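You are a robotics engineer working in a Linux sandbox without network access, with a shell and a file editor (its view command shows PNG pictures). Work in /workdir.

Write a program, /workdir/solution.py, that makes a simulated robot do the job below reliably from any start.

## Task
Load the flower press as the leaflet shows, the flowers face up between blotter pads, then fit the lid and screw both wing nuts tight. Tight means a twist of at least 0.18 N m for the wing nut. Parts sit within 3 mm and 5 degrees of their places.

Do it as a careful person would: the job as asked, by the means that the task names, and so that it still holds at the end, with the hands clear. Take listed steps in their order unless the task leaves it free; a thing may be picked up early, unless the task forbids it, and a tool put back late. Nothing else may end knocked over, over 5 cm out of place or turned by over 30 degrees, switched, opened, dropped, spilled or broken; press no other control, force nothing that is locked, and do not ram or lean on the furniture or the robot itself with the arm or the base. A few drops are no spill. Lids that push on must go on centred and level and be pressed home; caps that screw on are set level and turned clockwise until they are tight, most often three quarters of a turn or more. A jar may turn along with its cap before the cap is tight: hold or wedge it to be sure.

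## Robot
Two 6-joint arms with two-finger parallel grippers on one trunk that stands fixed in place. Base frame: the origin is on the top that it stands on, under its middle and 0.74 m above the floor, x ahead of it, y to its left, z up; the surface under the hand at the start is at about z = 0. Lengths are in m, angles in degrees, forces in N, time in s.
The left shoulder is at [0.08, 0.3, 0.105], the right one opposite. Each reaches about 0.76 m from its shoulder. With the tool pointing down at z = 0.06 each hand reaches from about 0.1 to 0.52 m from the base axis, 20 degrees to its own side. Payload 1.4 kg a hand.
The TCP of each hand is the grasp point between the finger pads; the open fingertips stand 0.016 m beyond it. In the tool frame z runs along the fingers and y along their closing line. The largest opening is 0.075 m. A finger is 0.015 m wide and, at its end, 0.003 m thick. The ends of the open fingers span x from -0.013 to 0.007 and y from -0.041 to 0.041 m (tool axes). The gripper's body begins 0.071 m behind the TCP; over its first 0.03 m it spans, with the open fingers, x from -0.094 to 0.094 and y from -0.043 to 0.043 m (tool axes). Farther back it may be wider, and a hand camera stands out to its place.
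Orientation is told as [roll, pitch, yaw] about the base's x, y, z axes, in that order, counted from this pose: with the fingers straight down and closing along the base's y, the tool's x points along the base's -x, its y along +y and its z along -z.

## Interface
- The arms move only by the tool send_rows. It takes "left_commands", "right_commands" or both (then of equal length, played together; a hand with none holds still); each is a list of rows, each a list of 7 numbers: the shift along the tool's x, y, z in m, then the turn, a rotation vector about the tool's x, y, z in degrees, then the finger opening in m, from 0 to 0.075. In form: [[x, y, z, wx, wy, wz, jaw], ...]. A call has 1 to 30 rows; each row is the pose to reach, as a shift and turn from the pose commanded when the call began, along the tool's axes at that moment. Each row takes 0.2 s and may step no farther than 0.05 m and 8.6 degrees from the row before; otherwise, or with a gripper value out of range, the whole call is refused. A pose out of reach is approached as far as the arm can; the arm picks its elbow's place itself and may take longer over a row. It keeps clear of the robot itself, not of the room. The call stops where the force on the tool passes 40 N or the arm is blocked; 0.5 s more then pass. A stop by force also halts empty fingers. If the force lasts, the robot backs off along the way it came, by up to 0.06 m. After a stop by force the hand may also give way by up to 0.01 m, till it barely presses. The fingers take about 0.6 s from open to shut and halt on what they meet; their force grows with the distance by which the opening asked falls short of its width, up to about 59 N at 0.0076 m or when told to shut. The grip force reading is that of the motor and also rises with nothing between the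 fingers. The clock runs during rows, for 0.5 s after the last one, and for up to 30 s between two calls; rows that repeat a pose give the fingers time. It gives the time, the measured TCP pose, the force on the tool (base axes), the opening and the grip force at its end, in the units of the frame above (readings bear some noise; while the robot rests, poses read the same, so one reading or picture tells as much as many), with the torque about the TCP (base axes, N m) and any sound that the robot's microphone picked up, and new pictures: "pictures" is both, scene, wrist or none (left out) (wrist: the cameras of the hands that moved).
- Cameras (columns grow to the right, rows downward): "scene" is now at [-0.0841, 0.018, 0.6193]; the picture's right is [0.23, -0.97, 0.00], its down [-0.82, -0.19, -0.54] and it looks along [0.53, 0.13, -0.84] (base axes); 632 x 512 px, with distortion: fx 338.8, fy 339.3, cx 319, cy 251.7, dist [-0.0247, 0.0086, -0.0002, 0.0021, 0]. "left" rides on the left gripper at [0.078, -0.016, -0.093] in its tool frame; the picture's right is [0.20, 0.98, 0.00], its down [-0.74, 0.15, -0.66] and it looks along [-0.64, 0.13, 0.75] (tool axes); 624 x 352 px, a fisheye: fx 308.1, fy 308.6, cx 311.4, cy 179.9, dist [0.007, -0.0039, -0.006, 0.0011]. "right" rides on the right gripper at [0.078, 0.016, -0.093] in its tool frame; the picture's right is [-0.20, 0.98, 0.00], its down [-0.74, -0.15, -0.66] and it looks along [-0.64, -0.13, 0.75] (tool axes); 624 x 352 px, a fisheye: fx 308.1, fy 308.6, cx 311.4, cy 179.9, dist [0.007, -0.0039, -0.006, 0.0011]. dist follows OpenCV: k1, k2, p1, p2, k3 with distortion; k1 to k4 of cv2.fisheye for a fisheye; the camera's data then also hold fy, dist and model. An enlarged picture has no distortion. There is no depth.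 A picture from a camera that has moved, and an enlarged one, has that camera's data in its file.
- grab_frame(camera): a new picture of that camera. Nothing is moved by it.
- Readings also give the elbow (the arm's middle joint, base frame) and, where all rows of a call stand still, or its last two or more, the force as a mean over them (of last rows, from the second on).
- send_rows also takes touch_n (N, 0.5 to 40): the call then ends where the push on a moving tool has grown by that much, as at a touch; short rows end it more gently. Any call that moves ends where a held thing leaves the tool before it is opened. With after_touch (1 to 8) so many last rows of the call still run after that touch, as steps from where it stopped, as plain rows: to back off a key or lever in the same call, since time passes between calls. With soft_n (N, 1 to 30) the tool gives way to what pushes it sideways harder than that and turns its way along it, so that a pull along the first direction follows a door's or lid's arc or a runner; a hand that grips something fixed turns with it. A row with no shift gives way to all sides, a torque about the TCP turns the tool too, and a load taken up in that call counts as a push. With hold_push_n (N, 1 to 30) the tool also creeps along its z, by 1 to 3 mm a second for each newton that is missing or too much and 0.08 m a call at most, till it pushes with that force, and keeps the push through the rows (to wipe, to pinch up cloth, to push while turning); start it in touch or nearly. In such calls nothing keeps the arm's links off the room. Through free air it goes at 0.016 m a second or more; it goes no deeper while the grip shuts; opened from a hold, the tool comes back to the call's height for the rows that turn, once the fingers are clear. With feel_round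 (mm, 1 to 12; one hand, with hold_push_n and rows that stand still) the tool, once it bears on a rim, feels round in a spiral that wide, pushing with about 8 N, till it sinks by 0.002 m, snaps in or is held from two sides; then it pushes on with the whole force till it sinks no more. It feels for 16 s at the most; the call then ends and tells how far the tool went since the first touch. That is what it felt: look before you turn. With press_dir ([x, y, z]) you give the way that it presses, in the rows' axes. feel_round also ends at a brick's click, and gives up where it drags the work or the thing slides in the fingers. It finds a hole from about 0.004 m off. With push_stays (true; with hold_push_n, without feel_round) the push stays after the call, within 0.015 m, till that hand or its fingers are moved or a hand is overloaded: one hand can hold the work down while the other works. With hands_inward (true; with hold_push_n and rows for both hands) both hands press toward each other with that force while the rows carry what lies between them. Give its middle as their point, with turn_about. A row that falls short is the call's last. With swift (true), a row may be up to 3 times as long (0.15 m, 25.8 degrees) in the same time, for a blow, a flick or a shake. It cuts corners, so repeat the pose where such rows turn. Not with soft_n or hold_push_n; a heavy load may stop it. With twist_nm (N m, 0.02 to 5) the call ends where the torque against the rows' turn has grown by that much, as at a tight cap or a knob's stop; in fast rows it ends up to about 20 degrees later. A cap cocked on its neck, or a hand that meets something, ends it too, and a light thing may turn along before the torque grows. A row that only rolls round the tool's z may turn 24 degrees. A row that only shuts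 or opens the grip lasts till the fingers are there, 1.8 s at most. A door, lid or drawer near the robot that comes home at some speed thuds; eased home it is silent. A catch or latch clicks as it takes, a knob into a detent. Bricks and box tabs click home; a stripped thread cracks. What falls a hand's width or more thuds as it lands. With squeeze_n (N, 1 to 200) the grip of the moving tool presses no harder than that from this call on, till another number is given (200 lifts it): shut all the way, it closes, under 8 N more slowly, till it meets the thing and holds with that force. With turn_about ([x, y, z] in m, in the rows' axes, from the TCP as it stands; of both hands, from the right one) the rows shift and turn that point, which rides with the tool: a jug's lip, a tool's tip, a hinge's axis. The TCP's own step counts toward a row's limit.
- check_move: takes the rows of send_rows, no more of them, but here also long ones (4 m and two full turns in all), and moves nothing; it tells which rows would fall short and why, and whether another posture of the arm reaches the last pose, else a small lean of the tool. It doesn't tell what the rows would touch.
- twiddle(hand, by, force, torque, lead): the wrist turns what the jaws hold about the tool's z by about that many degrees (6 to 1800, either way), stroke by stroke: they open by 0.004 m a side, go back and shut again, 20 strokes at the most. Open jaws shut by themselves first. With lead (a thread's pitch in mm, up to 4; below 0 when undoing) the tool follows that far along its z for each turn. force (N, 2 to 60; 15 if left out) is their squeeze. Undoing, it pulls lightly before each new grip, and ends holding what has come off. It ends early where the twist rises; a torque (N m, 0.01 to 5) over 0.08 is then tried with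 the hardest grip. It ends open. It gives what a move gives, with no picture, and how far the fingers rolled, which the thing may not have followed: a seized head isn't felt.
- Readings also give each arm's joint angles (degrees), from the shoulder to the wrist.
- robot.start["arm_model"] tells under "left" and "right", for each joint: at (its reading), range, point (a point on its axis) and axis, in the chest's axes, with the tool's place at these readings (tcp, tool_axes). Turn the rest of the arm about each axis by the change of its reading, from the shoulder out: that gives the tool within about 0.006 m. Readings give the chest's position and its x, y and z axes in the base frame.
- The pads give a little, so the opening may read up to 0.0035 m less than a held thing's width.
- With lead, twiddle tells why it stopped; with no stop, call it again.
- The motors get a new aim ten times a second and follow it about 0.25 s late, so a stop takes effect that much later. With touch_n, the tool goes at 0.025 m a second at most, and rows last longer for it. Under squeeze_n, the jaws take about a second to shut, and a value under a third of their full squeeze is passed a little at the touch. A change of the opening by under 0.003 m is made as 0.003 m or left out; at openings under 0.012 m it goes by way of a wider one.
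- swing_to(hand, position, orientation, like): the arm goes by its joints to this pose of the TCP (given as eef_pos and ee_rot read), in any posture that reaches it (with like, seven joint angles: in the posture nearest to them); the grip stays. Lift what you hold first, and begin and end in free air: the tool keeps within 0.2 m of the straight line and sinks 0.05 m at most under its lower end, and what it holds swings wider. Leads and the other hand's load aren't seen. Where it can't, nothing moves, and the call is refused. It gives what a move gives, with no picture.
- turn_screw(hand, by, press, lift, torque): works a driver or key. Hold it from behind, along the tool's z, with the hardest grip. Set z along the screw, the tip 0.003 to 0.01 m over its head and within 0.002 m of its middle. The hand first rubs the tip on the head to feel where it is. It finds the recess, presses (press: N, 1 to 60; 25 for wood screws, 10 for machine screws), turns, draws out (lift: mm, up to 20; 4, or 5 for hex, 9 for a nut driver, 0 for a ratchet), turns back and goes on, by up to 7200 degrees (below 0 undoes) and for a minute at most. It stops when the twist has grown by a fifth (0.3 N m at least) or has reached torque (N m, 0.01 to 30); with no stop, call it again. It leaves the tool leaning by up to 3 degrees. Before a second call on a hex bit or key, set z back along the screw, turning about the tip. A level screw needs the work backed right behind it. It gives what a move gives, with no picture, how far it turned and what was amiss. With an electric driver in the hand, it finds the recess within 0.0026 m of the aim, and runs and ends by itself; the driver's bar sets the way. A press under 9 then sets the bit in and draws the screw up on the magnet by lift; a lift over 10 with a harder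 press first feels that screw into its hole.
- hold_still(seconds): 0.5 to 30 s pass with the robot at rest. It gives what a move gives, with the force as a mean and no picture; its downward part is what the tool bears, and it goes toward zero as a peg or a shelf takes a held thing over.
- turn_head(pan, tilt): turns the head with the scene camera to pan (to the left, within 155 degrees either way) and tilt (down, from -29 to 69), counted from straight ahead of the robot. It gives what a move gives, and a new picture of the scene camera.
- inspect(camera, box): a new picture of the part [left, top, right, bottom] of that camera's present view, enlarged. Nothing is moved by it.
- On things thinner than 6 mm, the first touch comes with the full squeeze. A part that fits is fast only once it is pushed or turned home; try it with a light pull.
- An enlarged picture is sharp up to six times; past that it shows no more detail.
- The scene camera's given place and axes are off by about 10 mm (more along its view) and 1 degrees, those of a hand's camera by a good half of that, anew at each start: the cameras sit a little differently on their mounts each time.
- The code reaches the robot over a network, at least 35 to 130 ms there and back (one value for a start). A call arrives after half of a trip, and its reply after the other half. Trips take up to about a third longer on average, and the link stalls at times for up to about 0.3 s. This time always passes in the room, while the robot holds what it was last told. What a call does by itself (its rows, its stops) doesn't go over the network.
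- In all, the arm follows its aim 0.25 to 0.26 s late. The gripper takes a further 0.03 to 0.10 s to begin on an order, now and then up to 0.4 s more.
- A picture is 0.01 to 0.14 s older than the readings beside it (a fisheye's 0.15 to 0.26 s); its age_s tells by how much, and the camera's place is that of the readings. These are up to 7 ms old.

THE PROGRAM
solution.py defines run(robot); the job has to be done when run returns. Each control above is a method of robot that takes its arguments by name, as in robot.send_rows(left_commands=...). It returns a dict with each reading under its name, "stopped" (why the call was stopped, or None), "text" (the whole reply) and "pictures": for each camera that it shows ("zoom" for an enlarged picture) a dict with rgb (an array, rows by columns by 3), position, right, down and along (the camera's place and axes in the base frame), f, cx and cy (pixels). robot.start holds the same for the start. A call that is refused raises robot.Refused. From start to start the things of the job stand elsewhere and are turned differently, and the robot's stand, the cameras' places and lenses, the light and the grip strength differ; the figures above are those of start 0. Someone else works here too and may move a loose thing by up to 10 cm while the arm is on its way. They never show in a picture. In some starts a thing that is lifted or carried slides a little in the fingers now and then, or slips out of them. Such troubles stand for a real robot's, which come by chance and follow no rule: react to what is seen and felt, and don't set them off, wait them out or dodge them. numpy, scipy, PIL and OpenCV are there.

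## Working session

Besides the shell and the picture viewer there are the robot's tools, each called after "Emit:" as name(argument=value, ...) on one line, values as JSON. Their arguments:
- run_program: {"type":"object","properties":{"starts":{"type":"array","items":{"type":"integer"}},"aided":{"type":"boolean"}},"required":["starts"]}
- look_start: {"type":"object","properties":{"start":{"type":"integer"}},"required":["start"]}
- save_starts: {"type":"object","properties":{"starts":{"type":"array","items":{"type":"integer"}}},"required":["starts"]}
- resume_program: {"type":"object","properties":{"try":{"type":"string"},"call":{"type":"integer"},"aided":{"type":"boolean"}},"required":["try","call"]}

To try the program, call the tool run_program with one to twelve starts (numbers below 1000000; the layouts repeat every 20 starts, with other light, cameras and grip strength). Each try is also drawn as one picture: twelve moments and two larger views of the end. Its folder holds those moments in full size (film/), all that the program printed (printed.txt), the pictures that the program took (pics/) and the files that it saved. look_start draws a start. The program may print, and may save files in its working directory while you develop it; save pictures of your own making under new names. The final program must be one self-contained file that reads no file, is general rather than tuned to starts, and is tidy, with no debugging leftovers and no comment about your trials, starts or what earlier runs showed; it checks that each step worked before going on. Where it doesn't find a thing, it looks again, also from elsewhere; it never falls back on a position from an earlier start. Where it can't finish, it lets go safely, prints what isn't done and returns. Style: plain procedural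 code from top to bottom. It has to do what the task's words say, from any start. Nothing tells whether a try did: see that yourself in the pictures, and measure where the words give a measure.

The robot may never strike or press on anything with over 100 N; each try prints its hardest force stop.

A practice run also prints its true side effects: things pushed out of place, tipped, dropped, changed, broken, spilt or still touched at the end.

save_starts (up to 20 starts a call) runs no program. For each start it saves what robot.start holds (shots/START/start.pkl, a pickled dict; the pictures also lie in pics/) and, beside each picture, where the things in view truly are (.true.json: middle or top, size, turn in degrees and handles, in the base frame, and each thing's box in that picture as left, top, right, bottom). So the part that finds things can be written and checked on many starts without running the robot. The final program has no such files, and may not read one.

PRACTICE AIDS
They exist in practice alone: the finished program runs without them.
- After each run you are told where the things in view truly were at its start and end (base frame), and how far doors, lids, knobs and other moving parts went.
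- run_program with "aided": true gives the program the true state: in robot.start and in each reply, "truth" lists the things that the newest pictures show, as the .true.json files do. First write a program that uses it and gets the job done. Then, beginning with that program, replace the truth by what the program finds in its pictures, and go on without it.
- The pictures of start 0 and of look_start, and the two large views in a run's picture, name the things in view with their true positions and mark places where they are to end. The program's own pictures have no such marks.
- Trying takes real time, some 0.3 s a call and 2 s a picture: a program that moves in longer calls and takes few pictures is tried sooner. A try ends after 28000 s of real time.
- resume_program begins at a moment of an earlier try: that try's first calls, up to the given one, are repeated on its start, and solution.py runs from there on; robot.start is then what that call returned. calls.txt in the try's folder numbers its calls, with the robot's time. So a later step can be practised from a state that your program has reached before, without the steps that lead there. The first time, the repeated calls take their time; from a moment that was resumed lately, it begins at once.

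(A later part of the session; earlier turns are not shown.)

```bash
cd /workdir; cat src/80_nuts.py
```

```text
# ---------------------------------------------------------------- wing nuts

PITCH, BOLT_END_R, CHAMFER, CLEARANCE = 0.001, 0.002, 0.0018, 0.00045
NUT_LEAN, FLAT = 12 * DEG, 22.5 * DEG
NUT_TILTS = np.array([0, 90, 121]) * DEG
NUT_LOOSE = (0.006, 0.006, 0.003, 5 * DEG, 5 * DEG, 15 * DEG)
STANDING = (0.006, 0.006, 0.0003, 1 * DEG, 1 * DEG, 15 * DEG)
NUT_HELD = (0.002, 0.002, 0.001, 4 * DEG, 4 * DEG, 4 * DEG)
THREADED = (0.004, 0.004, 0.0005, 1 * DEG, 1 * DEG, 15 * DEG)
STIFFNESS = 80.0
BEARERS = np.array([False, True, True, False, False, False])
# The wrist's reading at the twist asked for, its own friction included.
TIGHT = 0.18 + 0.12


def nut_view(arm, place):
    return hand_view(arm, box_corners(0.03, 0.03, -0.015, 0.022) + place)


def see_nut(view, T, spread, **options):
    fit = fit_nut(view, T, spread, **options)
    keep("nut", view, T0=T, T=fit.T)
    dbg("nut %.2f %.2f" % (fit.cover, fit.snug), mm(gap(fit.T, T)), mm(fit.T[:3, 3]), "yaw %.0f" % (heading(fit.T) / DEG))
    if fit.cover < 0.8 or fit.snug < 0.6:
        raise Mishap("the nut is not where it was")
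    return fit.T


def see_loose_nut(arm, place):
    """Fits a nut that stands, or lies on its side, near a place."""
    view, floors = nut_view(arm, place), (BOARD_TOP, 0.0)
    near = spots(view, "brass", place, (0.025, 0.025), place[2] + 0.007, 0.009, 0.2)
    T = see_nut(view, pose(p=np.r_[near[0].p[:2], place[2]] if near else place), NUT_LOOSE, floors=floors, tilts=NUT_TILTS)
    z = min(floors, key=lambda z: abs(z - T[2, 3]))
    if T[2, 2] > np.cos(5 * DEG) and abs(z - T[2, 3]) < 0.004:
        T = see_nut(view, level(*T[:2, 3], z, heading(T)), STANDING)
    return T


def is_lying(T):
    return T[2, 2] < 0.7


def nut_grip(arm, nut, T):
    """The way in which a hand takes a nut: best by its hub; a lying one by its wing tips, with a far lean."""
    if is_lying(T):
        place, back = apply(T, 0.0145 * UP), np.arctan2(-T[1, 2], -T[0, 2])
        tip_z = apply(T, np.vstack(nut_parts()))[:, 2].min() + 0.0008
        ways = [(back, SCOOP_LEAN, 0), (back + np.pi, -0.85 * SCOOP_LEAN, 0.5)]
    else:
        place, tip_z = T[:3, 3], T[2, 3] + 0.0015
        ways = [(heading(T) + quarter * 90 * DEG, lean, 2 * (quarter % 2) + 3 * abs(lean - NUT_LEAN))
                for quarter in range(4) for lean in np.arange(0, 25, 4) * DEG]
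    points, options = obstacles(nut), []
    for yaw, lean, cost in ways:
        grip = hand_over(place, tip_z, yaw, lean)
        cost += 0.1 * abs(wrap(yaw - azimuth(arm, place))) + 2 * (arm is job.right) + 0.6 * failures_at(place, arm.name)
        options.append(Bag(T=grip, arm=arm, cost=cost + crowding(arm, grip, NUT_JAW, points)))
    return first_in_reach(arm, options, 4 * DEG)


def take_nut(nut):
    """Picks up a nut; gives the hand that holds it and its pose in that hand."""
    T, arm = level(*nut.p[:2], BOARD_TOP, azimuth(job.left, nut.p)), None
    for looks in range(5):
        grip = min(filter(None, (nut_grip(hand, nut, T) for hand in job.arms)), key=lambda grip: grip.cost, default=None)
        if grip is None:
            raise Mishap("the nut lies out of reach")
        if grip.arm is arm and (looks == 4 or np.linalg.norm(gap(grip.T, tool(arm))[3:]) < 12 * DEG):
            break
        arm = grip.arm
        park(job.right if arm is job.left else job.left)
        travel(arm, above(arm, grip.T, 0.03), None if apart(tool(arm)[:3, 3], nut.p) > 0.05 else 0.08,
               exact=True, jaw=NUT_JAW)
        T = see_loose_nut(arm, np.r_[T[:2, 3], BOARD_TOP])
    dbg("grip", arm.name, "cost %.1f lean %.0f" % (grip.cost, tilt(grip.T) / DEG))
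    approach(arm, grip.T, 0.0008, 0.014)
    grip_nut(arm)
    job.things = [thing for thing in job.things if thing is not nut]
    return arm, nut_in_hand(arm, T)


def grip_nut(arm):
    width = set_jaw(arm, 0.0, squeeze_n=200)
    dbg("width", width)
    if min(abs(width - 2 * HUB_R + 0.001), abs(width - 0.0322)) > 0.0025:
        raise Mishap("the nut was not gripped")


def nut_in_hand(arm, T):
    """The pose in the hand of a nut that the fingers have centred."""
    hold = inverse(tool(arm)) @ T
    hold[1, 3] = 0
    return hold


def turned(T, place, angle):
    """The pose turned about the upright through a place."""
    R = spin(angle * UP)
    return pose(R @ T[:3, :3], place + R @ (T[:3, 3] - place))


def arc(T, place, angle, drift=np.zeros(3), step=7 * DEG):
    """Poses that turn the tool about the upright through a place, which drifts meanwhile."""
    count = int(abs(angle) / step) + 1
    return [nudged(turned(T, place, share * angle), np.r_[share * drift, 0, 0, 0])
            for share in np.arange(1, count + 1) / count]


def see_bolt(view, tip):
    """Where the tip of a bolt truly is, by its steel against the lid; None if it does not show."""
    away = unit((tip - view.T[:3, 3]) * [1, 1, 0])
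    end = oval((0, 0, 0), BOLT_END_R, BOLT_END_R, 30, RED_ENDS, True)
    edges = [straight(-0.007 * UP, -0.002 * UP, side * np.cross(away, UP), RED_ENDS, 0.0005, -BOLT_R) for side in (-1, 1)]
    fit = fit_shape(view, pose(p=tip), np.vstack(edges + [end[unit(end[:, :3]) @ away > 0.6]]),
                    (0.003, 0.003, 1e-5, 1e-3, 1e-3, 1e-3), WIDE_SEARCH)
    dbg("bolt %.2f" % fit.share, fit.count, mm(fit.T[:3, 3] - tip))
    return fit.T[:3, 3] if fit.share > 0.6 and fit.count > 17 else None


def sinking(offset):
    """How far a nut that is off the middle of a bolt sinks before it rests on the chamfer."""
    return CHAMFER * np.clip(1 - (offset - CLEARANCE) / (BOLT_R - BOLT_END_R), 0, 1)


def set_nut_on(side, hold):
    """Lowers the held nut on to a bolt till it finds the thread; gives its pose in the hand.

    The depth at which a try ends tells how far off it was, and so where to aim next.
    """
    arm, tip = job.left, bolt_tip(side)

    def over(place, turn):
        T = pose(p=place + 0.0012 * UP) @ inverse(hold)
        return turned(T, place, azimuth(arm, tip) + turn - facing(T))

    turn = next((turn for turn in np.arange(90, 0, -10) * DEG
                 if reach(arm, raised(over(tip, turn), 0.014), 4 * DEG) is not None), 0)
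    travel(arm, above(arm, over(tip, turn), 0.013), step=0.025, exact=True)
    shifts = ground_grid((0, 0), 0.0025, 0.0025, 0, 0.0001)
    belief, low, off = np.exp(-0.5 * (shifts ** 2).sum(-1) / 0.0006 ** 2), None, np.zeros(3)
    for _ in range(12):
        view = nut_view(arm, (tool(arm) @ hold)[:3, 3])
        hold, seen = inverse(tool(arm)) @ see_nut(view, tool(arm) @ hold, NUT_HELD), see_bolt(view, tip)
        if seen is None and low is None:
            raise Mishap("the bolt is not where it was")
        if seen is None and off[2] < -0.7 * CHAMFER:
            # The bolt has come up with the nut, which had caught the thread after all.
            move(arm, [low], 0.003)
            return hold
        tip = tip if seen is None else seen
        aim = tip + shifts.reshape(-1, 3)[cv2.GaussianBlur(belief, (0, 0), 3).argmax()]
        approach(arm, over(aim, turn), 0.0004, 0.009, hold[:3, 3], 0.005)
        move(arm, [raised(tool(arm), -0.007)], 0.002)
        low = tool(arm)
        dbg("sunk", mm((low @ hold)[:3, 3] - tip), "aim", mm(aim - tip), arm.reply["left_contact_force"])
        fit = fit_nut(nut_view(arm, tip), low @ hold, NUT_HELD)
        hold = inverse(low) @ fit.T if fit.cover > 0.8 else hold
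        off = (low @ hold)[:3, 3] - tip
        dbg("   seen %.2f" % fit.cover, mm(off))
        if off[2] < -CHAMFER - 0.0004 and arm.width > 0.008:
            return hold
        offset = np.linalg.norm((shifts - off)[..., :2], axis=-1)
        belief *= 0.05 + np.exp(-0.5 * ((off[2] + sinking(offset)) / 0.0006) ** 2)
        belief *= 0.1 + ramp(offset, 0.0002, 0.0007)
        move(arm, [raised(low, 0.008), above(arm, over(tip, turn), 0.013)], 0.004, exact=True)
    raise Mishap("the nut would not go on to its bolt")


def start_nut(side):
    """Fetches a nut and starts it on a bolt, or first stands it where the left hand can take its hub."""
    nut = find_thing("nut")
    try:
        arm, hold = take_nut(nut)
        if is_lying(tool(arm) @ hold):
            tip_over(arm, -1.3 * SCOOP_LEAN * np.sign(lean_of(tool(arm))), 0.016)
        elif arm is job.right or arm.width > 0.02:
            twist, way = heading(tool(arm) @ hold) - facing(tool(arm)), azimuth(job.left, next(free_places())[0])
            put_aside(arm, lambda yaw: abs(wrap(yaw + twist - way, np.pi)))
        else:
            hold = set_nut_on(side, hold)
            T = tool(arm) @ hold
            job.nuts_on[side] = Bag(T=T, home=T[:3, 3], z=T[2, 3], grip_z=0.002, stiff=False, tight=False, missed=0)
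            return hold
    except Mishap as mishap:
        dbg("MISHAP", mishap)
        job.failures += [(nut.p, arm.name) for arm in job.arms if not arm.parked]
        job.things = [thing for thing in job.things if thing is not nut]
        for arm in job.arms:
            if not arm.parked:
                put_aside(arm)
    return None


def bearing_down(arm, force):
    """By how much shoulder and elbow must be commanded on for the hand to press down with a force."""
    T, places, axes = chain(arm, posture(arm))
    torque = -force * BEARERS * jacobian(T[:3, 3], places, axes)[2]
    return torque / STIFFNESS + lag_along(arm, np.sign(torque))


def turn_nut(nut, hold):
    """Turns the held nut clockwise as far as the arm can, or till it is tight, and lets it go.

    Near the lid the hand bears down, so that the press does not turn along.
    """
    arm, close = job.left, nut.z < job.top + (0.003 if nut.stiff else 0.0012)
    T, place = tool(arm), (tool(arm) @ hold)[:3, 3]
    angle = max(wrap(facing(T) - azimuth(arm, place)) + 90 * DEG, 25 * DEG)
    while angle > 0 and reach(arm, turned(T, place, -angle), 3 * DEG) is None:
        angle -= 3 * DEG
    drift = np.r_[(nut.home - place)[:2], -0.0005 - PITCH * angle / (2 * np.pi)]
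    path = [posture_for(arm, goal) for goal in arc(T, place, -angle, drift, (5 if close else 7) * DEG)]
    commands, motor, _ = commands_for(arm, path)
    if close:
        down = arm.motor + bearing_down(arm, 7)
        commands = [np.where(BEARERS, down + q - posture(arm), command) for q, command in zip(path, commands)]
        play(arm, [down] * 2)
    free = send(arm, commands + [commands[-1]] * 2 + [motor + lag_along(arm, 0)], twist_nm=0.09)
    dbg("turned", free, "%.0f" % (angle / DEG), "z %.1f" % (nut.z * 1000), arm.width, arm.reply["left_contact_force"], arm.reply["left_wrist_torque"], mm(apply(tool(arm), (0, 0, TIP))))
    nut.stiff = not free
    if nut.stiff:
        arm.command = read_pose(arm.reply, arm.name)
        nut.tight = close and wind_up(hold)
    nut.z -= PITCH * ((facing(T) - facing(tool(arm)) + 0.5) % (2 * np.pi) - 0.5) / (2 * np.pi)
    nut.T = level(*(tool(arm) @ hold)[:2, 3], nut.z, heading(tool(arm) @ hold))
    set_jaw(arm, WING_JAW)
    get_in_step(arm)


def wind_up(hold):
    """Bears down and winds the wrist up against the held nut in small steps; tells whether it got tight."""
    arm = job.left
    T, place, q0 = tool(arm), (tool(arm) @ hold)[:3, 3], posture(arm)
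    down, lead, twists = arm.motor + bearing_down(arm, 8), 3.5 * DEG, [0.0, 0.0]
    play(arm, [down] * 3)
    while len(twists) < 16 and twists[-1] < TIGHT + 0.14 and min(twists[-2:]) < TIGHT + 0.03:
        q = reach(arm, turned(T, place, wrap(facing(tool(arm)) - facing(T)) - lead), 1.5 * DEG)
        if q is None:
            break
        play(arm, [down + q - q0] * 4)
        dbg("   push %.1f" % (lead / DEG), "yaw %.1f" % (facing(tool(arm)) / DEG), arm.width, arm.reply["left_contact_force"], arm.reply["left_wrist_torque"], mm(apply(tool(arm), (0, 0, TIP))))
        twists.append(arm.reply["left_wrist_torque"][2])
        lead = min(lead + 0.5 * DEG, 5.5 * DEG)
    play(arm, [arm.motor + lag_along(arm, 0)] * 2)
    return twists[-1] >= TIGHT + 0.14 or min(twists[-2:]) >= TIGHT + 0.03


def grip_for_stroke(nut):
    """The pose, on two flats of the nut's eight-sided hub, from which the hand can turn farthest clockwise."""
    arm, place = job.left, nut.T[:3, 3]
    way, tip_z = azimuth(arm, place), max(nut.z, job.top - 0.0015) + nut.grip_z
    turns = wrap(heading(nut.T) + np.array([-FLAT, FLAT]) - way - 15 * DEG, np.pi) + 15 * DEG
    for turn in sorted(turns, reverse=True):
        grip = hand_over(place, tip_z, way + turn, NUT_LEAN)
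        if reach(arm, raised(grip, 0.003), 2.5 * DEG) is not None:
            return grip
    raise Mishap("the nut lies out of reach")


def grip_on_bolt(nut):
    """Turns the open hand back round a nut and grips its hub; gives the nut's pose in the hand."""
    arm, tips = job.left, pose(p=(0, 0, TIP))
    for looks in range(5):
        place, grip = nut.T[:3, 3], grip_for_stroke(nut)
        miss = np.abs(gap(grip @ tips, tool(arm) @ tips))
        dbg("   miss", mm(miss), "turn %.0f" % (wrap(facing(grip) - azimuth(arm, place)) / DEG))
        if looks and np.all(miss < np.array([0.002, 0.002, 0.001, 0.05, 0.05, 0.12]) * (0.8 + 0.2 * looks)):
            break
        back = wrap(facing(tool(arm)) - azimuth(arm, place)) - wrap(facing(grip) - azimuth(arm, place))
        move(arm, in_reach(arm, arc(raised(grip, 0.003), place, back))[::-1] + [grip], exact=True, jaw=WING_JAW)
        nut.T = see_nut(nut_view(arm, place), level(*place[:2], nut.z, heading(nut.T)), THREADED, floors=[nut.z])
    try:
        grip_nut(arm)
    except Mishap:
        nut.grip_z = max(0.0, nut.grip_z - 0.0008)
        raise
    return nut_in_hand(arm, nut.T)


def go_to_nut(side):
    """Brings the open hand down round a nut that sits on its bolt."""
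    arm, nut, tip = job.left, job.nuts_on[side], bolt_tip(side)
    travel(arm, hand_over(tip, nut.z + 0.022, azimuth(arm, tip), NUT_LEAN), exact=True, jaw=WING_JAW)
    try:
        nut.T = see_nut(nut_view(arm, tip), level(*tip[:2], nut.z, 0), THREADED, floors=[nut.z])
    except Mishap:
        nut.missed += 1
        if nut.missed > 1:
            del job.nuts_on[side]
        raise
    nut.home, nut.missed = nut.T[:3, 3], 0
    move(arm, [hand_over(nut.home, nut.z + 0.007, azimuth(arm, tip), NUT_LEAN)], 0.008)


def leave_nut(place):
    """Lifts the open hand off a nut, facing outward, as it reaches highest so."""
    arm = job.left
    T = raised(tool(arm), 0.005)
    way = arc(T, place, wrap(azimuth(arm, place) - facing(T)))
    move(arm, in_reach(arm, way) + way_up(arm, way[-1], job.travel_z))


def screw_down(side, z):
    """Works the nut of one bolt down to a height, or till it is tight; fetches it first if need be."""
    for attempt in attempts(10, "a wing nut could not be screwed down"):
        try:
            if attempt:
                look_at_press()
            if side in job.nuts_on:
                go_to_nut(side)
            else:
                job.wanted["nut"] = 2 - len(job.nuts_on)
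                hold = start_nut(side)
                if hold is None:
                    continue
                turn_nut(job.nuts_on[side], hold)
            nut = job.nuts_on[side]
            for _ in attempts(40, "a wing nut is stuck on its bolt"):
                if nut.tight or nut.z < z:
                    return leave_nut(nut.T[:3, 3])
                turn_nut(nut, grip_on_bolt(nut))
        except Mishap as mishap:
            dbg("MISHAP", mishap)
            if job.left.jaw == 0:
                set_jaw(job.left, WING_JAW)
            back_off(job.left)


def lid_slope():
    """Looks at the press; gives by how much the lid stands higher at one bolt than at the other."""
    fit = fit_top(look_at_press(), "lid")
    dbg("lid %.2f" % fit.share, mm(gap(fit.T, raised(job.press, job.stack))), "slope %.2f" % (2000 * BOLT_X * fit.T[2, 0]))
    return 2 * BOLT_X * fit.T[2, 0] * (fit.share > 0.6)


def add_nuts():
    """Screws both nuts down by turns, so that the lid stays level on the flowers, till both are tight."""
    job.travel_z, nuts, slopes = 0.14, job.nuts_on, []
    for side in (1, -1):
        slopes.append(lid_slope())
        screw_down(side, max(job.top, stack_top()) + 0.003)
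    for _ in attempts(40, "a wing nut turns on without getting tight"):
        slopes.append(lid_slope())
        rise, loose = slopes[-1] - np.median(slopes[:5]), [end for end in nuts if not nuts[end].tight]
        highest = max(loose, key=lambda end: nuts[end].z)
        if abs(rise) < 0.001 and nuts[highest].z > job.top + 0.001:
            side = highest
        else:
            side = max(loose, key=lambda end: end * rise + 0.001 * (end != side))
        dbg("ROUND", side, "rise %.2f" % (rise * 1000))
        screw_down(side, nuts[side].z - 0.0003)
        if all(nut.tight for nut in nuts.values()):
            return
```

```bash
cd /workdir; wc -l src/*.py; cat src/00_head.py src/20_arm.py
```

```text
    56 src/00_head.py
    80 src/10_geom.py
   353 src/20_arm.py
   138 src/30_cam.py
   158 src/40_edges.py
   190 src/45_small.py
   215 src/50_calib.py
   268 src/55_bench.py
   233 src/60_slabs.py
   206 src/70_flowers.py
   356 src/80_nuts.py
    64 src/90_run.py
  2317 total
"""Loads the flower press as its leaflet shows, fits the lid and screws both wing nuts tight.

The arms' readings are off by some degrees, so the program first calibrates arms and cameras on the
parts, whose shapes it knows. The left hand then does the work at the press; the right hand passes
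it the flowers that lie beyond its reach.
"""
from types import SimpleNamespace as Bag

import cv2
import numpy as np
from scipy.ndimage import gaussian_filter1d, map_coordinates
from scipy.optimize import least_squares, nnls
from scipy.spatial import cKDTree
from scipy.spatial.transform import Rotation

DEG = np.pi / 180
UP = np.array([0.0, 0.0, 1.0])

# The kit, in metres. Slabs are given as half length, half width and thickness.
LAYERS = ("yellow", "purple", "pink")
SLAB = {"base": (0.105, 0.040, 0.015), "pad": (0.100, 0.028, 0.006), "lid": (0.105, 0.029, 0.012)}
BOARD_TOP = 0.008
RESTING_TOP = {"base": 0.023, "pad": 0.022, "lid": 0.020}
BOLT_X, BOLT_R, BOLT_TOP, HOLE_R = 0.083, 0.003, 0.096, 0.0042
SPOT_PITCH, SPOT_R = 0.048, 0.02075
FLOWER_R, FLOWER_H, HEART_R, HEART_Z = 0.019, 0.009, 0.0052, 0.0073
FLOWER_RINGS, BACK_RINGS = ((0.0194, 0.002), (0.01825, 0.0058)), ((0.0105, 0.009), (0.012, 0.007))
HUB_R, HUB_H, WING_HALF = 0.0073, 0.0085, 0.0015
WING = ((0.0074, 0.0018), (0.0134, 0.0045), (0.0165, 0.0131), (0.0163, 0.0166), (0.010, 0.0181), (0.0061, 0.0099))

# The robot.
JOINTS = [0, 1, 3, 4, 5, 6]
TIP = 0.016
FINGER_END = (0.0055, 0.002)
WRIST = (-0.0445, 0.0, -0.166)
HAND_CORNERS = np.array([(0, 0, TIP), (-0.094, 0, -0.071), (0.094, 0, -0.071)])
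OPEN, FLOWER_JAW, NUT_JAW, WING_JAW = 0.075, 0.054, 0.046, 0.06
TRAVEL_Z = 0.128

# Friction and play are mastered by bringing each joint to rest from the same side, the way of RUN_UP.
RUN_UP = np.array([1.0, 1.0, 1.0, -1.0, 1.0, 1.0])
LEAD = np.array([0.7, 0.6, 0.5, 0.5, 0.8, 1.0]) * DEG
SHORT = np.array([0.03, 0.08, 0.05, 0.05, 0.05, 0.05]) * DEG
SIDEWAYS = np.array([True, False, False, False, True, True])

job = Bag()


class Trouble(Exception):
    """A step that could not be done."""


class Mishap(Exception):
    """An attempt that went wrong and may be made again."""


# ---------------------------------------------------------------- arms

# An arm's errors: joint offsets, sag for each metre of lever, the camera's twist, the stand's shift and tilt.
ERROR_MEAN = np.r_[np.zeros(6), np.array([1, 0, 4, 5]) * DEG, np.zeros(11)]
ERROR_SPREAD = np.r_[np.full(6, 2 * DEG), np.array([1, 1.5, 3, 3]) * DEG, np.full(3, 0.004), np.full(3, 0.8 * DEG),
                     np.full(3, 0.008), np.full(2, 1 * DEG)]
PLAY = np.array([0.2, 0, 0, 0.2, 0.2, 0.2]) * DEG


def make_arm(name, start):
    """An arm as it truly stands; its model is the arm as readings and commands take it."""
    given, chest = start["arm_model"][name], np.array(start["chest position"])
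    model = Bag(zero=np.array(given["at"])[JOINTS] * DEG, points=np.array(given["point"])[JOINTS] + chest,
                axes=unit(np.array(given["axis"])[JOINTS]),
                home=pose(squared(given["tool_axes"]), np.array(given["tcp"]) + chest))
    arm = Bag(name=name, model=model, zero=model.zero, limits=np.array(given["range"])[JOINTS] * DEG,
              command=model.home, motor=model.zero.copy(), slack=np.zeros(6),
              lag=np.array([[-0.6, -1.6, -1.2, -1.0, -0.9, -1.1], [0.55, 1.1, 1.1, 1.0, 1.0, 1.1]]) * DEG,
              mount=inverse(model.home) @ camera_pose(start["pictures"][name]),
              lens=lens_of(start["pictures"][name]), jaw=OPEN, width=OPEN, tint=None, reply={}, tips=[], in_step=True,
              parked=False, primed=False)
    set_errors(arm, ERROR_MEAN.copy())
    return arm


def stand(arm, errors):
    foot = pose(p=arm.model.points[0])
    return nudged(foot, np.r_[errors[16:21], 0]) @ inverse(foot)


def set_errors(arm, errors):
    T = stand(arm, errors)
    arm.errors, arm.home = errors, T @ arm.model.home
    arm.points, arm.axes = apply(T, arm.model.points), arm.model.axes @ T[:3, :3].T
    arm.eye = nudged(arm.mount, errors[10:16])


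def chain(arm, q):
    """The tool's pose at these joint angles, and each joint's place and axis."""
    R, p, places, axes = np.eye(3), np.zeros(3), [], []
    for point, axis, turn in zip(arm.points, arm.axes, q - arm.zero):
        places.append(R @ point + p)
        axes.append(R @ axis)
        R = R @ spin(axis * turn)
        p = places[-1] - R @ point
    return pose(R, p) @ arm.home, np.array(places), np.array(axes)


def jacobian(point, places, axes):
    return np.vstack([np.cross(axes, point - places).T, axes.T])


def solve(arm, T, seed):
    """The joint angles nearest to the seed that give this pose, or None."""
    q = seed.copy()
    for _ in range(40):
        here, places, axes = chain(arm, q)
        miss = gap(T, here)
        if np.abs(miss).max() < 2e-6:
            return q
        J = jacobian(here[:3, 3], places, axes)
        step = np.linalg.solve(J.T @ J + 1e-6 * np.eye(6), J.T @ miss)
        q += step * min(1.0, 0.4 / np.abs(step).max())
    return None


def bend(arm, q, errors):
    """By how much the links stand off their motors, play aside."""
    T, places, axes = chain(arm.model, q)
    lever = np.cross(axes[1:5], apply(T, (-0.02, 0, -0.06)) - places[1:5]) @ -UP
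    return errors[:6] + np.r_[0, errors[6:10] * lever, 0]


def links(arm, motor, slack, errors):
    return motor + bend(arm, motor, errors) + PLAY * slack


def posture(arm):
    return links(arm, arm.motor, arm.slack, arm.errors)


def tool(arm):
    """Where the tool truly is."""
    return chain(arm, posture(arm))[0]


def within_limits(arm, q, margin=2.5 * DEG):
    motor = q - arm.errors[:6]
    return bool(np.all(motor > arm.limits[:, 0] + margin) and np.all(motor < arm.limits[:, 1] - margin)
                and motor[2] > 24 * DEG)


def azimuth(arm, place):
    return np.arctan2(place[1] - arm.points[0][1], place[0] - arm.points[0][0])


def reach(arm, T, margin=2.5 * DEG):
    """The elbow-up posture for a pose of the tool, or None if the arm cannot take it."""
    wrist, camera = apply(T, [WRIST, (0.1, 0, -0.09)])
    if apart(wrist, arm.points[0]) < 0.145 + 0.2 * margin or apart(camera, arm.points[0]) < 0.075 + 0.2 * margin:
        return None
    way, sense = azimuth(arm, wrist), np.sign(arm.axes[[0, 5], 2])
    seed = np.array([way * sense[0], 0.3, 1.5, 1.3, np.pi / 2, wrap(facing(T) - way) * sense[1]])
    q = solve(arm, T, seed)
    return q if q is not None and within_limits(arm, q, margin) else None


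def in_reach(arm, poses):
    return [T for T in poses if reach(arm, T) is not None]


def leaned(arm, T, most, point=(0, 0, TIP), margin=2.5 * DEG):
    """The pose, leaned outward about a point of the tool no more than the arm needs; or None."""
    pivot = apply(T, point)
    axis = unit(np.cross(pivot - arm.points[0], UP))
    for lean in np.arange(0, most + 1e-6, 1.5 * DEG):
        R = spin(axis * lean) @ T[:3, :3]
        candidate = pose(R, pivot - R @ point)
        if reach(arm, candidate, margin) is not None:
            return candidate
    return None


def read_pose(reply, name):
    roll, pitch, yaw = np.array(reply[name + "_ee_rot"]) * DEG
    return pose(hand_axes(yaw, -pitch, roll), reply[name + "_eef_pos"])


def take_reading(arm, reply):
    rough = np.array(reply[arm.name + "_joint angles"])[JOINTS] * DEG
    picture = (reply.get("pictures") or {}).get(arm.name)
    read = camera_pose(picture) @ inverse(arm.mount) if picture else read_pose(reply, arm.name)
    motor = solve(arm.model, read, rough)
    if motor is None or np.abs(motor - rough).max() > 0.5 * DEG:
        motor = rough
    arm.slack = np.clip(arm.slack - (motor - arm.motor) / PLAY.max(), -1, 1)
    arm.motor, arm.width, arm.reply = motor, reply[arm.name + "_width"], reply


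def send(arm, commands, jaws=None, **options):
    """Plays joint commands as rows, with more rows between those that lie too far apart."""
    jaws = [arm.jaw] * len(commands) if jaws is None else jaws
    steps, last, arm.parked, arm.primed = [], arm.command, False, False
    for q, jaw in zip(commands, jaws):
        T = chain(arm.model, np.clip(q, arm.limits[:, 0] + 0.1 * DEG, arm.limits[:, 1] - 0.1 * DEG))[0]
        way = gap(T, last)
        turn = spin_vector(last[:3, :3].T @ T[:3, :3])
        widest = 23 if np.linalg.norm(way[:3]) < 1e-6 and np.hypot(*turn[:2]) < 1e-5 else 8.4
        count = int(max(np.linalg.norm(way[:3]) / 0.048, np.linalg.norm(turn) / (widest * DEG))) + 1
        steps += [(nudged(last, way * k / count), jaw) for k in range(1, count + 1)]
        last = T
    for first in range(0, len(steps), 30):
        rows, begin = [], arm.command
        for T, jaw in steps[first:first + 30]:
            local = inverse(arm.command) @ T
            rows.append([float(v) for v in (*local[:3, 3], *spin_vector(local[:3, :3]) / DEG, jaw)])
        extra = {k: v for k, v in options.items() if k != "pictures" or first + 30 >= len(steps)}
        reply = job.robot.send_rows(**{arm.name + "_commands": rows}, **extra)
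        arm.command, arm.jaw = T, jaw
        take_reading(arm, reply)
        if reply["stopped"] or any("out of reach" in key for key in reply):
            arm.command = nearest_on_way([begin] + [T for T, _ in steps[first:first + 30]], read_pose(reply, arm.name))
            arm.in_step = False
            return False
    return True


def nearest_on_way(way, T):
    """Where a stop leaves the command: on the rows' line, as far along as the tool got."""
    poses = [nudged(a, gap(b, a) * share) for a, b in zip(way, way[1:]) for share in np.linspace(0, 1, 11)]
    return min(poses, key=lambda P: np.linalg.norm(gap(P, T) * [1, 1, 1, 0.1, 0.1, 0.1]))


def get_in_step(arm):
    """After a stop, makes sure of the commanded pose by naming it outright. It needs free air."""
    if not arm.in_step:
        T = chain(arm.model, arm.motor + lag_along(arm, 0))[0]
        angles = Rotation.from_matrix(T[:3, :3] @ hand_axes(0)).as_euler("xyz", degrees=True)
        try:
            reply = job.robot.swing_to(hand=arm.name, position=T[:3, 3].tolist(), orientation=angles.tolist())
            take_reading(arm, reply)
            arm.command, arm.in_step = T, True
        except job.robot.Refused:
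            pass


def motor_for(arm, q, direction):
    """The motor angles that bring the links to q, coming along the direction."""
    return q - bend(arm, q - arm.errors[:6], arm.errors) + PLAY * direction


def lag_along(arm, direction):
    """How far a command must lead its motor to overcome friction; midway for a joint at rest."""
    return arm.lag.mean(0) + direction * (arm.lag[1] - arm.lag[0]) / 2


def commands_for(arm, path):
    """Joint commands that make the links follow a path in spite of friction and play."""
    commands, at, motor, direction = [], posture(arm), arm.motor, np.zeros(6)
    for q in path:
        moves = np.abs(q - at) > 0.08 * DEG
        direction = np.where(moves, np.sign(q - at), direction)
        motor = np.where(moves, motor_for(arm, q, direction), motor)
        at = np.where(moves, q, at)
        commands.append(motor + lag_along(arm, direction))
    return commands, motor, direction


def route(arm, start, goal, step):
    """Postures from one to another, with the tool on a straight line that bends round the arm's own foot."""
    a, b, foot = chain(arm, start)[0][:3, 3], chain(arm, goal)[0][:3, 3], arm.points[0]
    count = int(max(np.linalg.norm(b - a) / step, np.abs(goal - start).max() / (7.5 * DEG))) + 1
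    path, nearest = [], min(0.2, apart(a, foot), apart(b, foot))
    for share in np.arange(1, count + 1) / count:
        rough, place = start + share * (goal - start), a + share * (b - a)
        place += unit((place - foot) * [1, 1, 0]) * max(0, nearest - apart(place, foot))
        q = solve(arm, pose(chain(arm, rough)[0][:3, :3], place), rough)
        path.append(q if q is not None and within_limits(arm, q, 1.5 * DEG) else rough)
    return path


def run_up(arm, q):
    """Commands that back every joint off and bring it to q from the same side as always."""
    motor = motor_for(arm, q, RUN_UP)
    back = motor - RUN_UP * 0.9 * DEG + lag_along(arm, -RUN_UP)
    end = motor + lag_along(arm, RUN_UP)
    ramp = [end - RUN_UP * short * DEG for short in (0.9, 0.6, 0.3, 0, 0, 0)]
    return [back, back] + ramp + [motor + lag_along(arm, 0)], motor


def learn_lag(arm, motor, direction, rate):
    miss = np.clip(motor - arm.motor, -0.5 * DEG, 0.5 * DEG)
    arm.lag[0] += rate * miss * (direction < 0)
    arm.lag[1] += rate * miss * (direction > 0)


def posture_for(arm, T):
    q = reach(arm, T, 1.2 * DEG)
    if q is None:
        raise Mishap("the %s hand cannot reach %s" % (arm.name, T[:3, 3].round(3)))
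    return q


def play(arm, commands, jaw=None, **options):
    if not send(arm, commands, None if jaw is None else [jaw] * len(commands), **options):
        raise Mishap(arm.reply["stopped"] or "the %s hand fell short" % arm.name)


def path_through(arm, goals, step):
    postures = [posture(arm)] + [posture_for(arm, T) for T in goals]
    return [q for start, goal in zip(postures, postures[1:]) for q in route(arm, start, goal, step)]


def move(arm, goals, step=0.035, exact=False, **options):
    """Takes the tool through these poses. An exact move ends with a run-up, which needs free air."""
    path = path_through(arm, goals, step)
    if exact:
        ending, motor = run_up(arm, path[-1])
        play(arm, commands_for(arm, path[:-1])[0] + ending, **options)
        arm.slack, arm.primed = -RUN_UP, True
        learn_lag(arm, motor, RUN_UP, 0.6)
    else:
        commands, motor, direction = commands_for(arm, path)
        play(arm, commands + [commands[-1]] * 2 + [motor + lag_along(arm, 0)], **options)


def above(arm, goal, rise):
    """A pose over the goal from which every joint comes to it the way of the run-up."""
    q = posture_for(arm, goal)
    lead = RUN_UP * (q - posture_for(arm, raised(goal, rise)))
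    return chain(arm, q - RUN_UP * np.maximum(lead, LEAD))[0]


def glide(arm, way):
    """Turns the joints on by these angles the way of the run-up, first those that move the tool sideways."""
    way = np.where(way > 0.04 * DEG, way, 0)
    motor, commands = arm.motor, []
    for part in (way * SIDEWAYS, way * ~SIDEWAYS) if way.max() > DEG else (way,):
        motor, last = motor + RUN_UP * part, np.minimum(part, 0.9 * DEG)
        shares = np.linspace(1, 0, int(np.ceil((part - last).max() / DEG)) + 1)[1:]
        shorts = [last + share * (part - last) for share in shares]
        shorts += [np.minimum(last, short * DEG) for short in (0.6, 0.3) if short * DEG < last.max()] + [0, 0, 0]
        commands += [motor + lag_along(arm, RUN_UP * (part > 0)) - RUN_UP * short for short in shorts]
    play(arm, commands + [motor + lag_along(arm, 0)])
    arm.primed = True
    if np.abs(motor - arm.motor).max() < 0.7 * DEG:
        learn_lag(arm, motor, RUN_UP * (way > 0), 0.4)


def approach(arm, goal, tolerance, rise=0.012, point=(0, 0, TIP), span=0.02):
    """Brings a point that rides with the tool down to its goal; span is the lever on which yaw counts."""
    weights, work, q = np.array([1, 1, 0.7, 0.015, 0.015, span]), pose(p=point), posture_for(arm, goal)
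    for attempt in range(5):
        if attempt or not arm.primed or min(RUN_UP * (q - posture(arm))) < -0.05 * DEG:
            lift = goal[2, 3] + rise - tool(arm)[2, 3]
            move(arm, [raised(tool(arm), lift)] * int(lift > 0.004) + [above(arm, goal, rise)], 0.006, exact=True)
        step = RUN_UP * (motor_for(arm, q, RUN_UP) - arm.motor) - SHORT
        for glides in range(6):
            glide(arm, step)
            T, places, axes = chain(arm, posture(arm))
            miss = weights * gap(goal @ work, T @ work)
            dbg("   glide", (step / DEG).round(2), mm(miss / weights))
            if miss[2] < (-0.003 if glides else -0.007) or glides and np.hypot(*miss[:2]) > 0.005:
                raise Mishap("the hand has met something")
            if np.linalg.norm(miss) < tolerance:
                return
            J = weights[:, None] * jacobian((T @ work)[:3, 3], places, axes) * RUN_UP
            step = nnls(np.vstack([J, np.diag([0.03, 0.06, 0.06, 0.02, 0.015, 0.005])]), np.r_[miss, np.zeros(6)])[0]
            step[step < 0.045 * DEG] = 0
            if np.linalg.norm(J @ step - miss) > min(0.8 * np.linalg.norm(miss), 1.2 * tolerance):
                break
        if np.linalg.norm(miss) < tolerance * (1.25 + 0.25 * attempt):
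            return
    if np.linalg.norm(miss) > 3.5 * tolerance:
        raise Mishap("the hand would not come to its place")


def way_up(arm, T, z):
    """Poses that lift the tool to a height; straight up for as long as the arm can."""
    radial = (T[:3, 3] - arm.points[0]) * [1, 1, 0]
    easier, pull, way = unit(radial) * np.sign(0.25 - np.linalg.norm(radial)), 0.0, []
    for dz in np.linspace(0, z - T[2, 3], max(0, int((z - T[2, 3]) / 0.028 + 0.85)) + 1)[1:]:
        for more in np.arange(0, 0.12, 0.008):
            lifted = pose(T[:3, :3], T[:3, 3] + dz * UP + (pull + more) * easier)
            if reach(arm, lifted) is not None:
                way, pull = way + [lifted], pull + more
                break
    return way


def travel(arm, goal, height=None, **options):
    """Goes up, across and down to the goal."""
    height = job.travel_z if height is None else height
    move(arm, way_up(arm, tool(arm), height) + way_up(arm, goal, height)[::-1] + [goal], **options)


def set_jaw(arm, opening, **options):
    """Opens or shuts the fingers with the arm at rest."""
    take_reading(arm, job.robot.send_rows(**{arm.name + "_commands": [[0.0] * 6 + [opening]] * 2}, **options))
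    arm.jaw = opening
    return arm.width


def park(arm):
    """Takes the hand to its own side, out of the scene camera's way and above what lies there."""
    foot = arm.points[0] * [1, 1, 0]
    goal = (pose(hand_axes(35 * DEG), foot + (0.10, 0.20, job.travel_z)) if arm is job.left
            else pose(hand_axes(-15 * DEG, 15 * DEG), foot + (0.30, -0.09, 0.19)))
    if not arm.parked:
        travel(arm, goal, step=0.04)
        arm.parked = True
```

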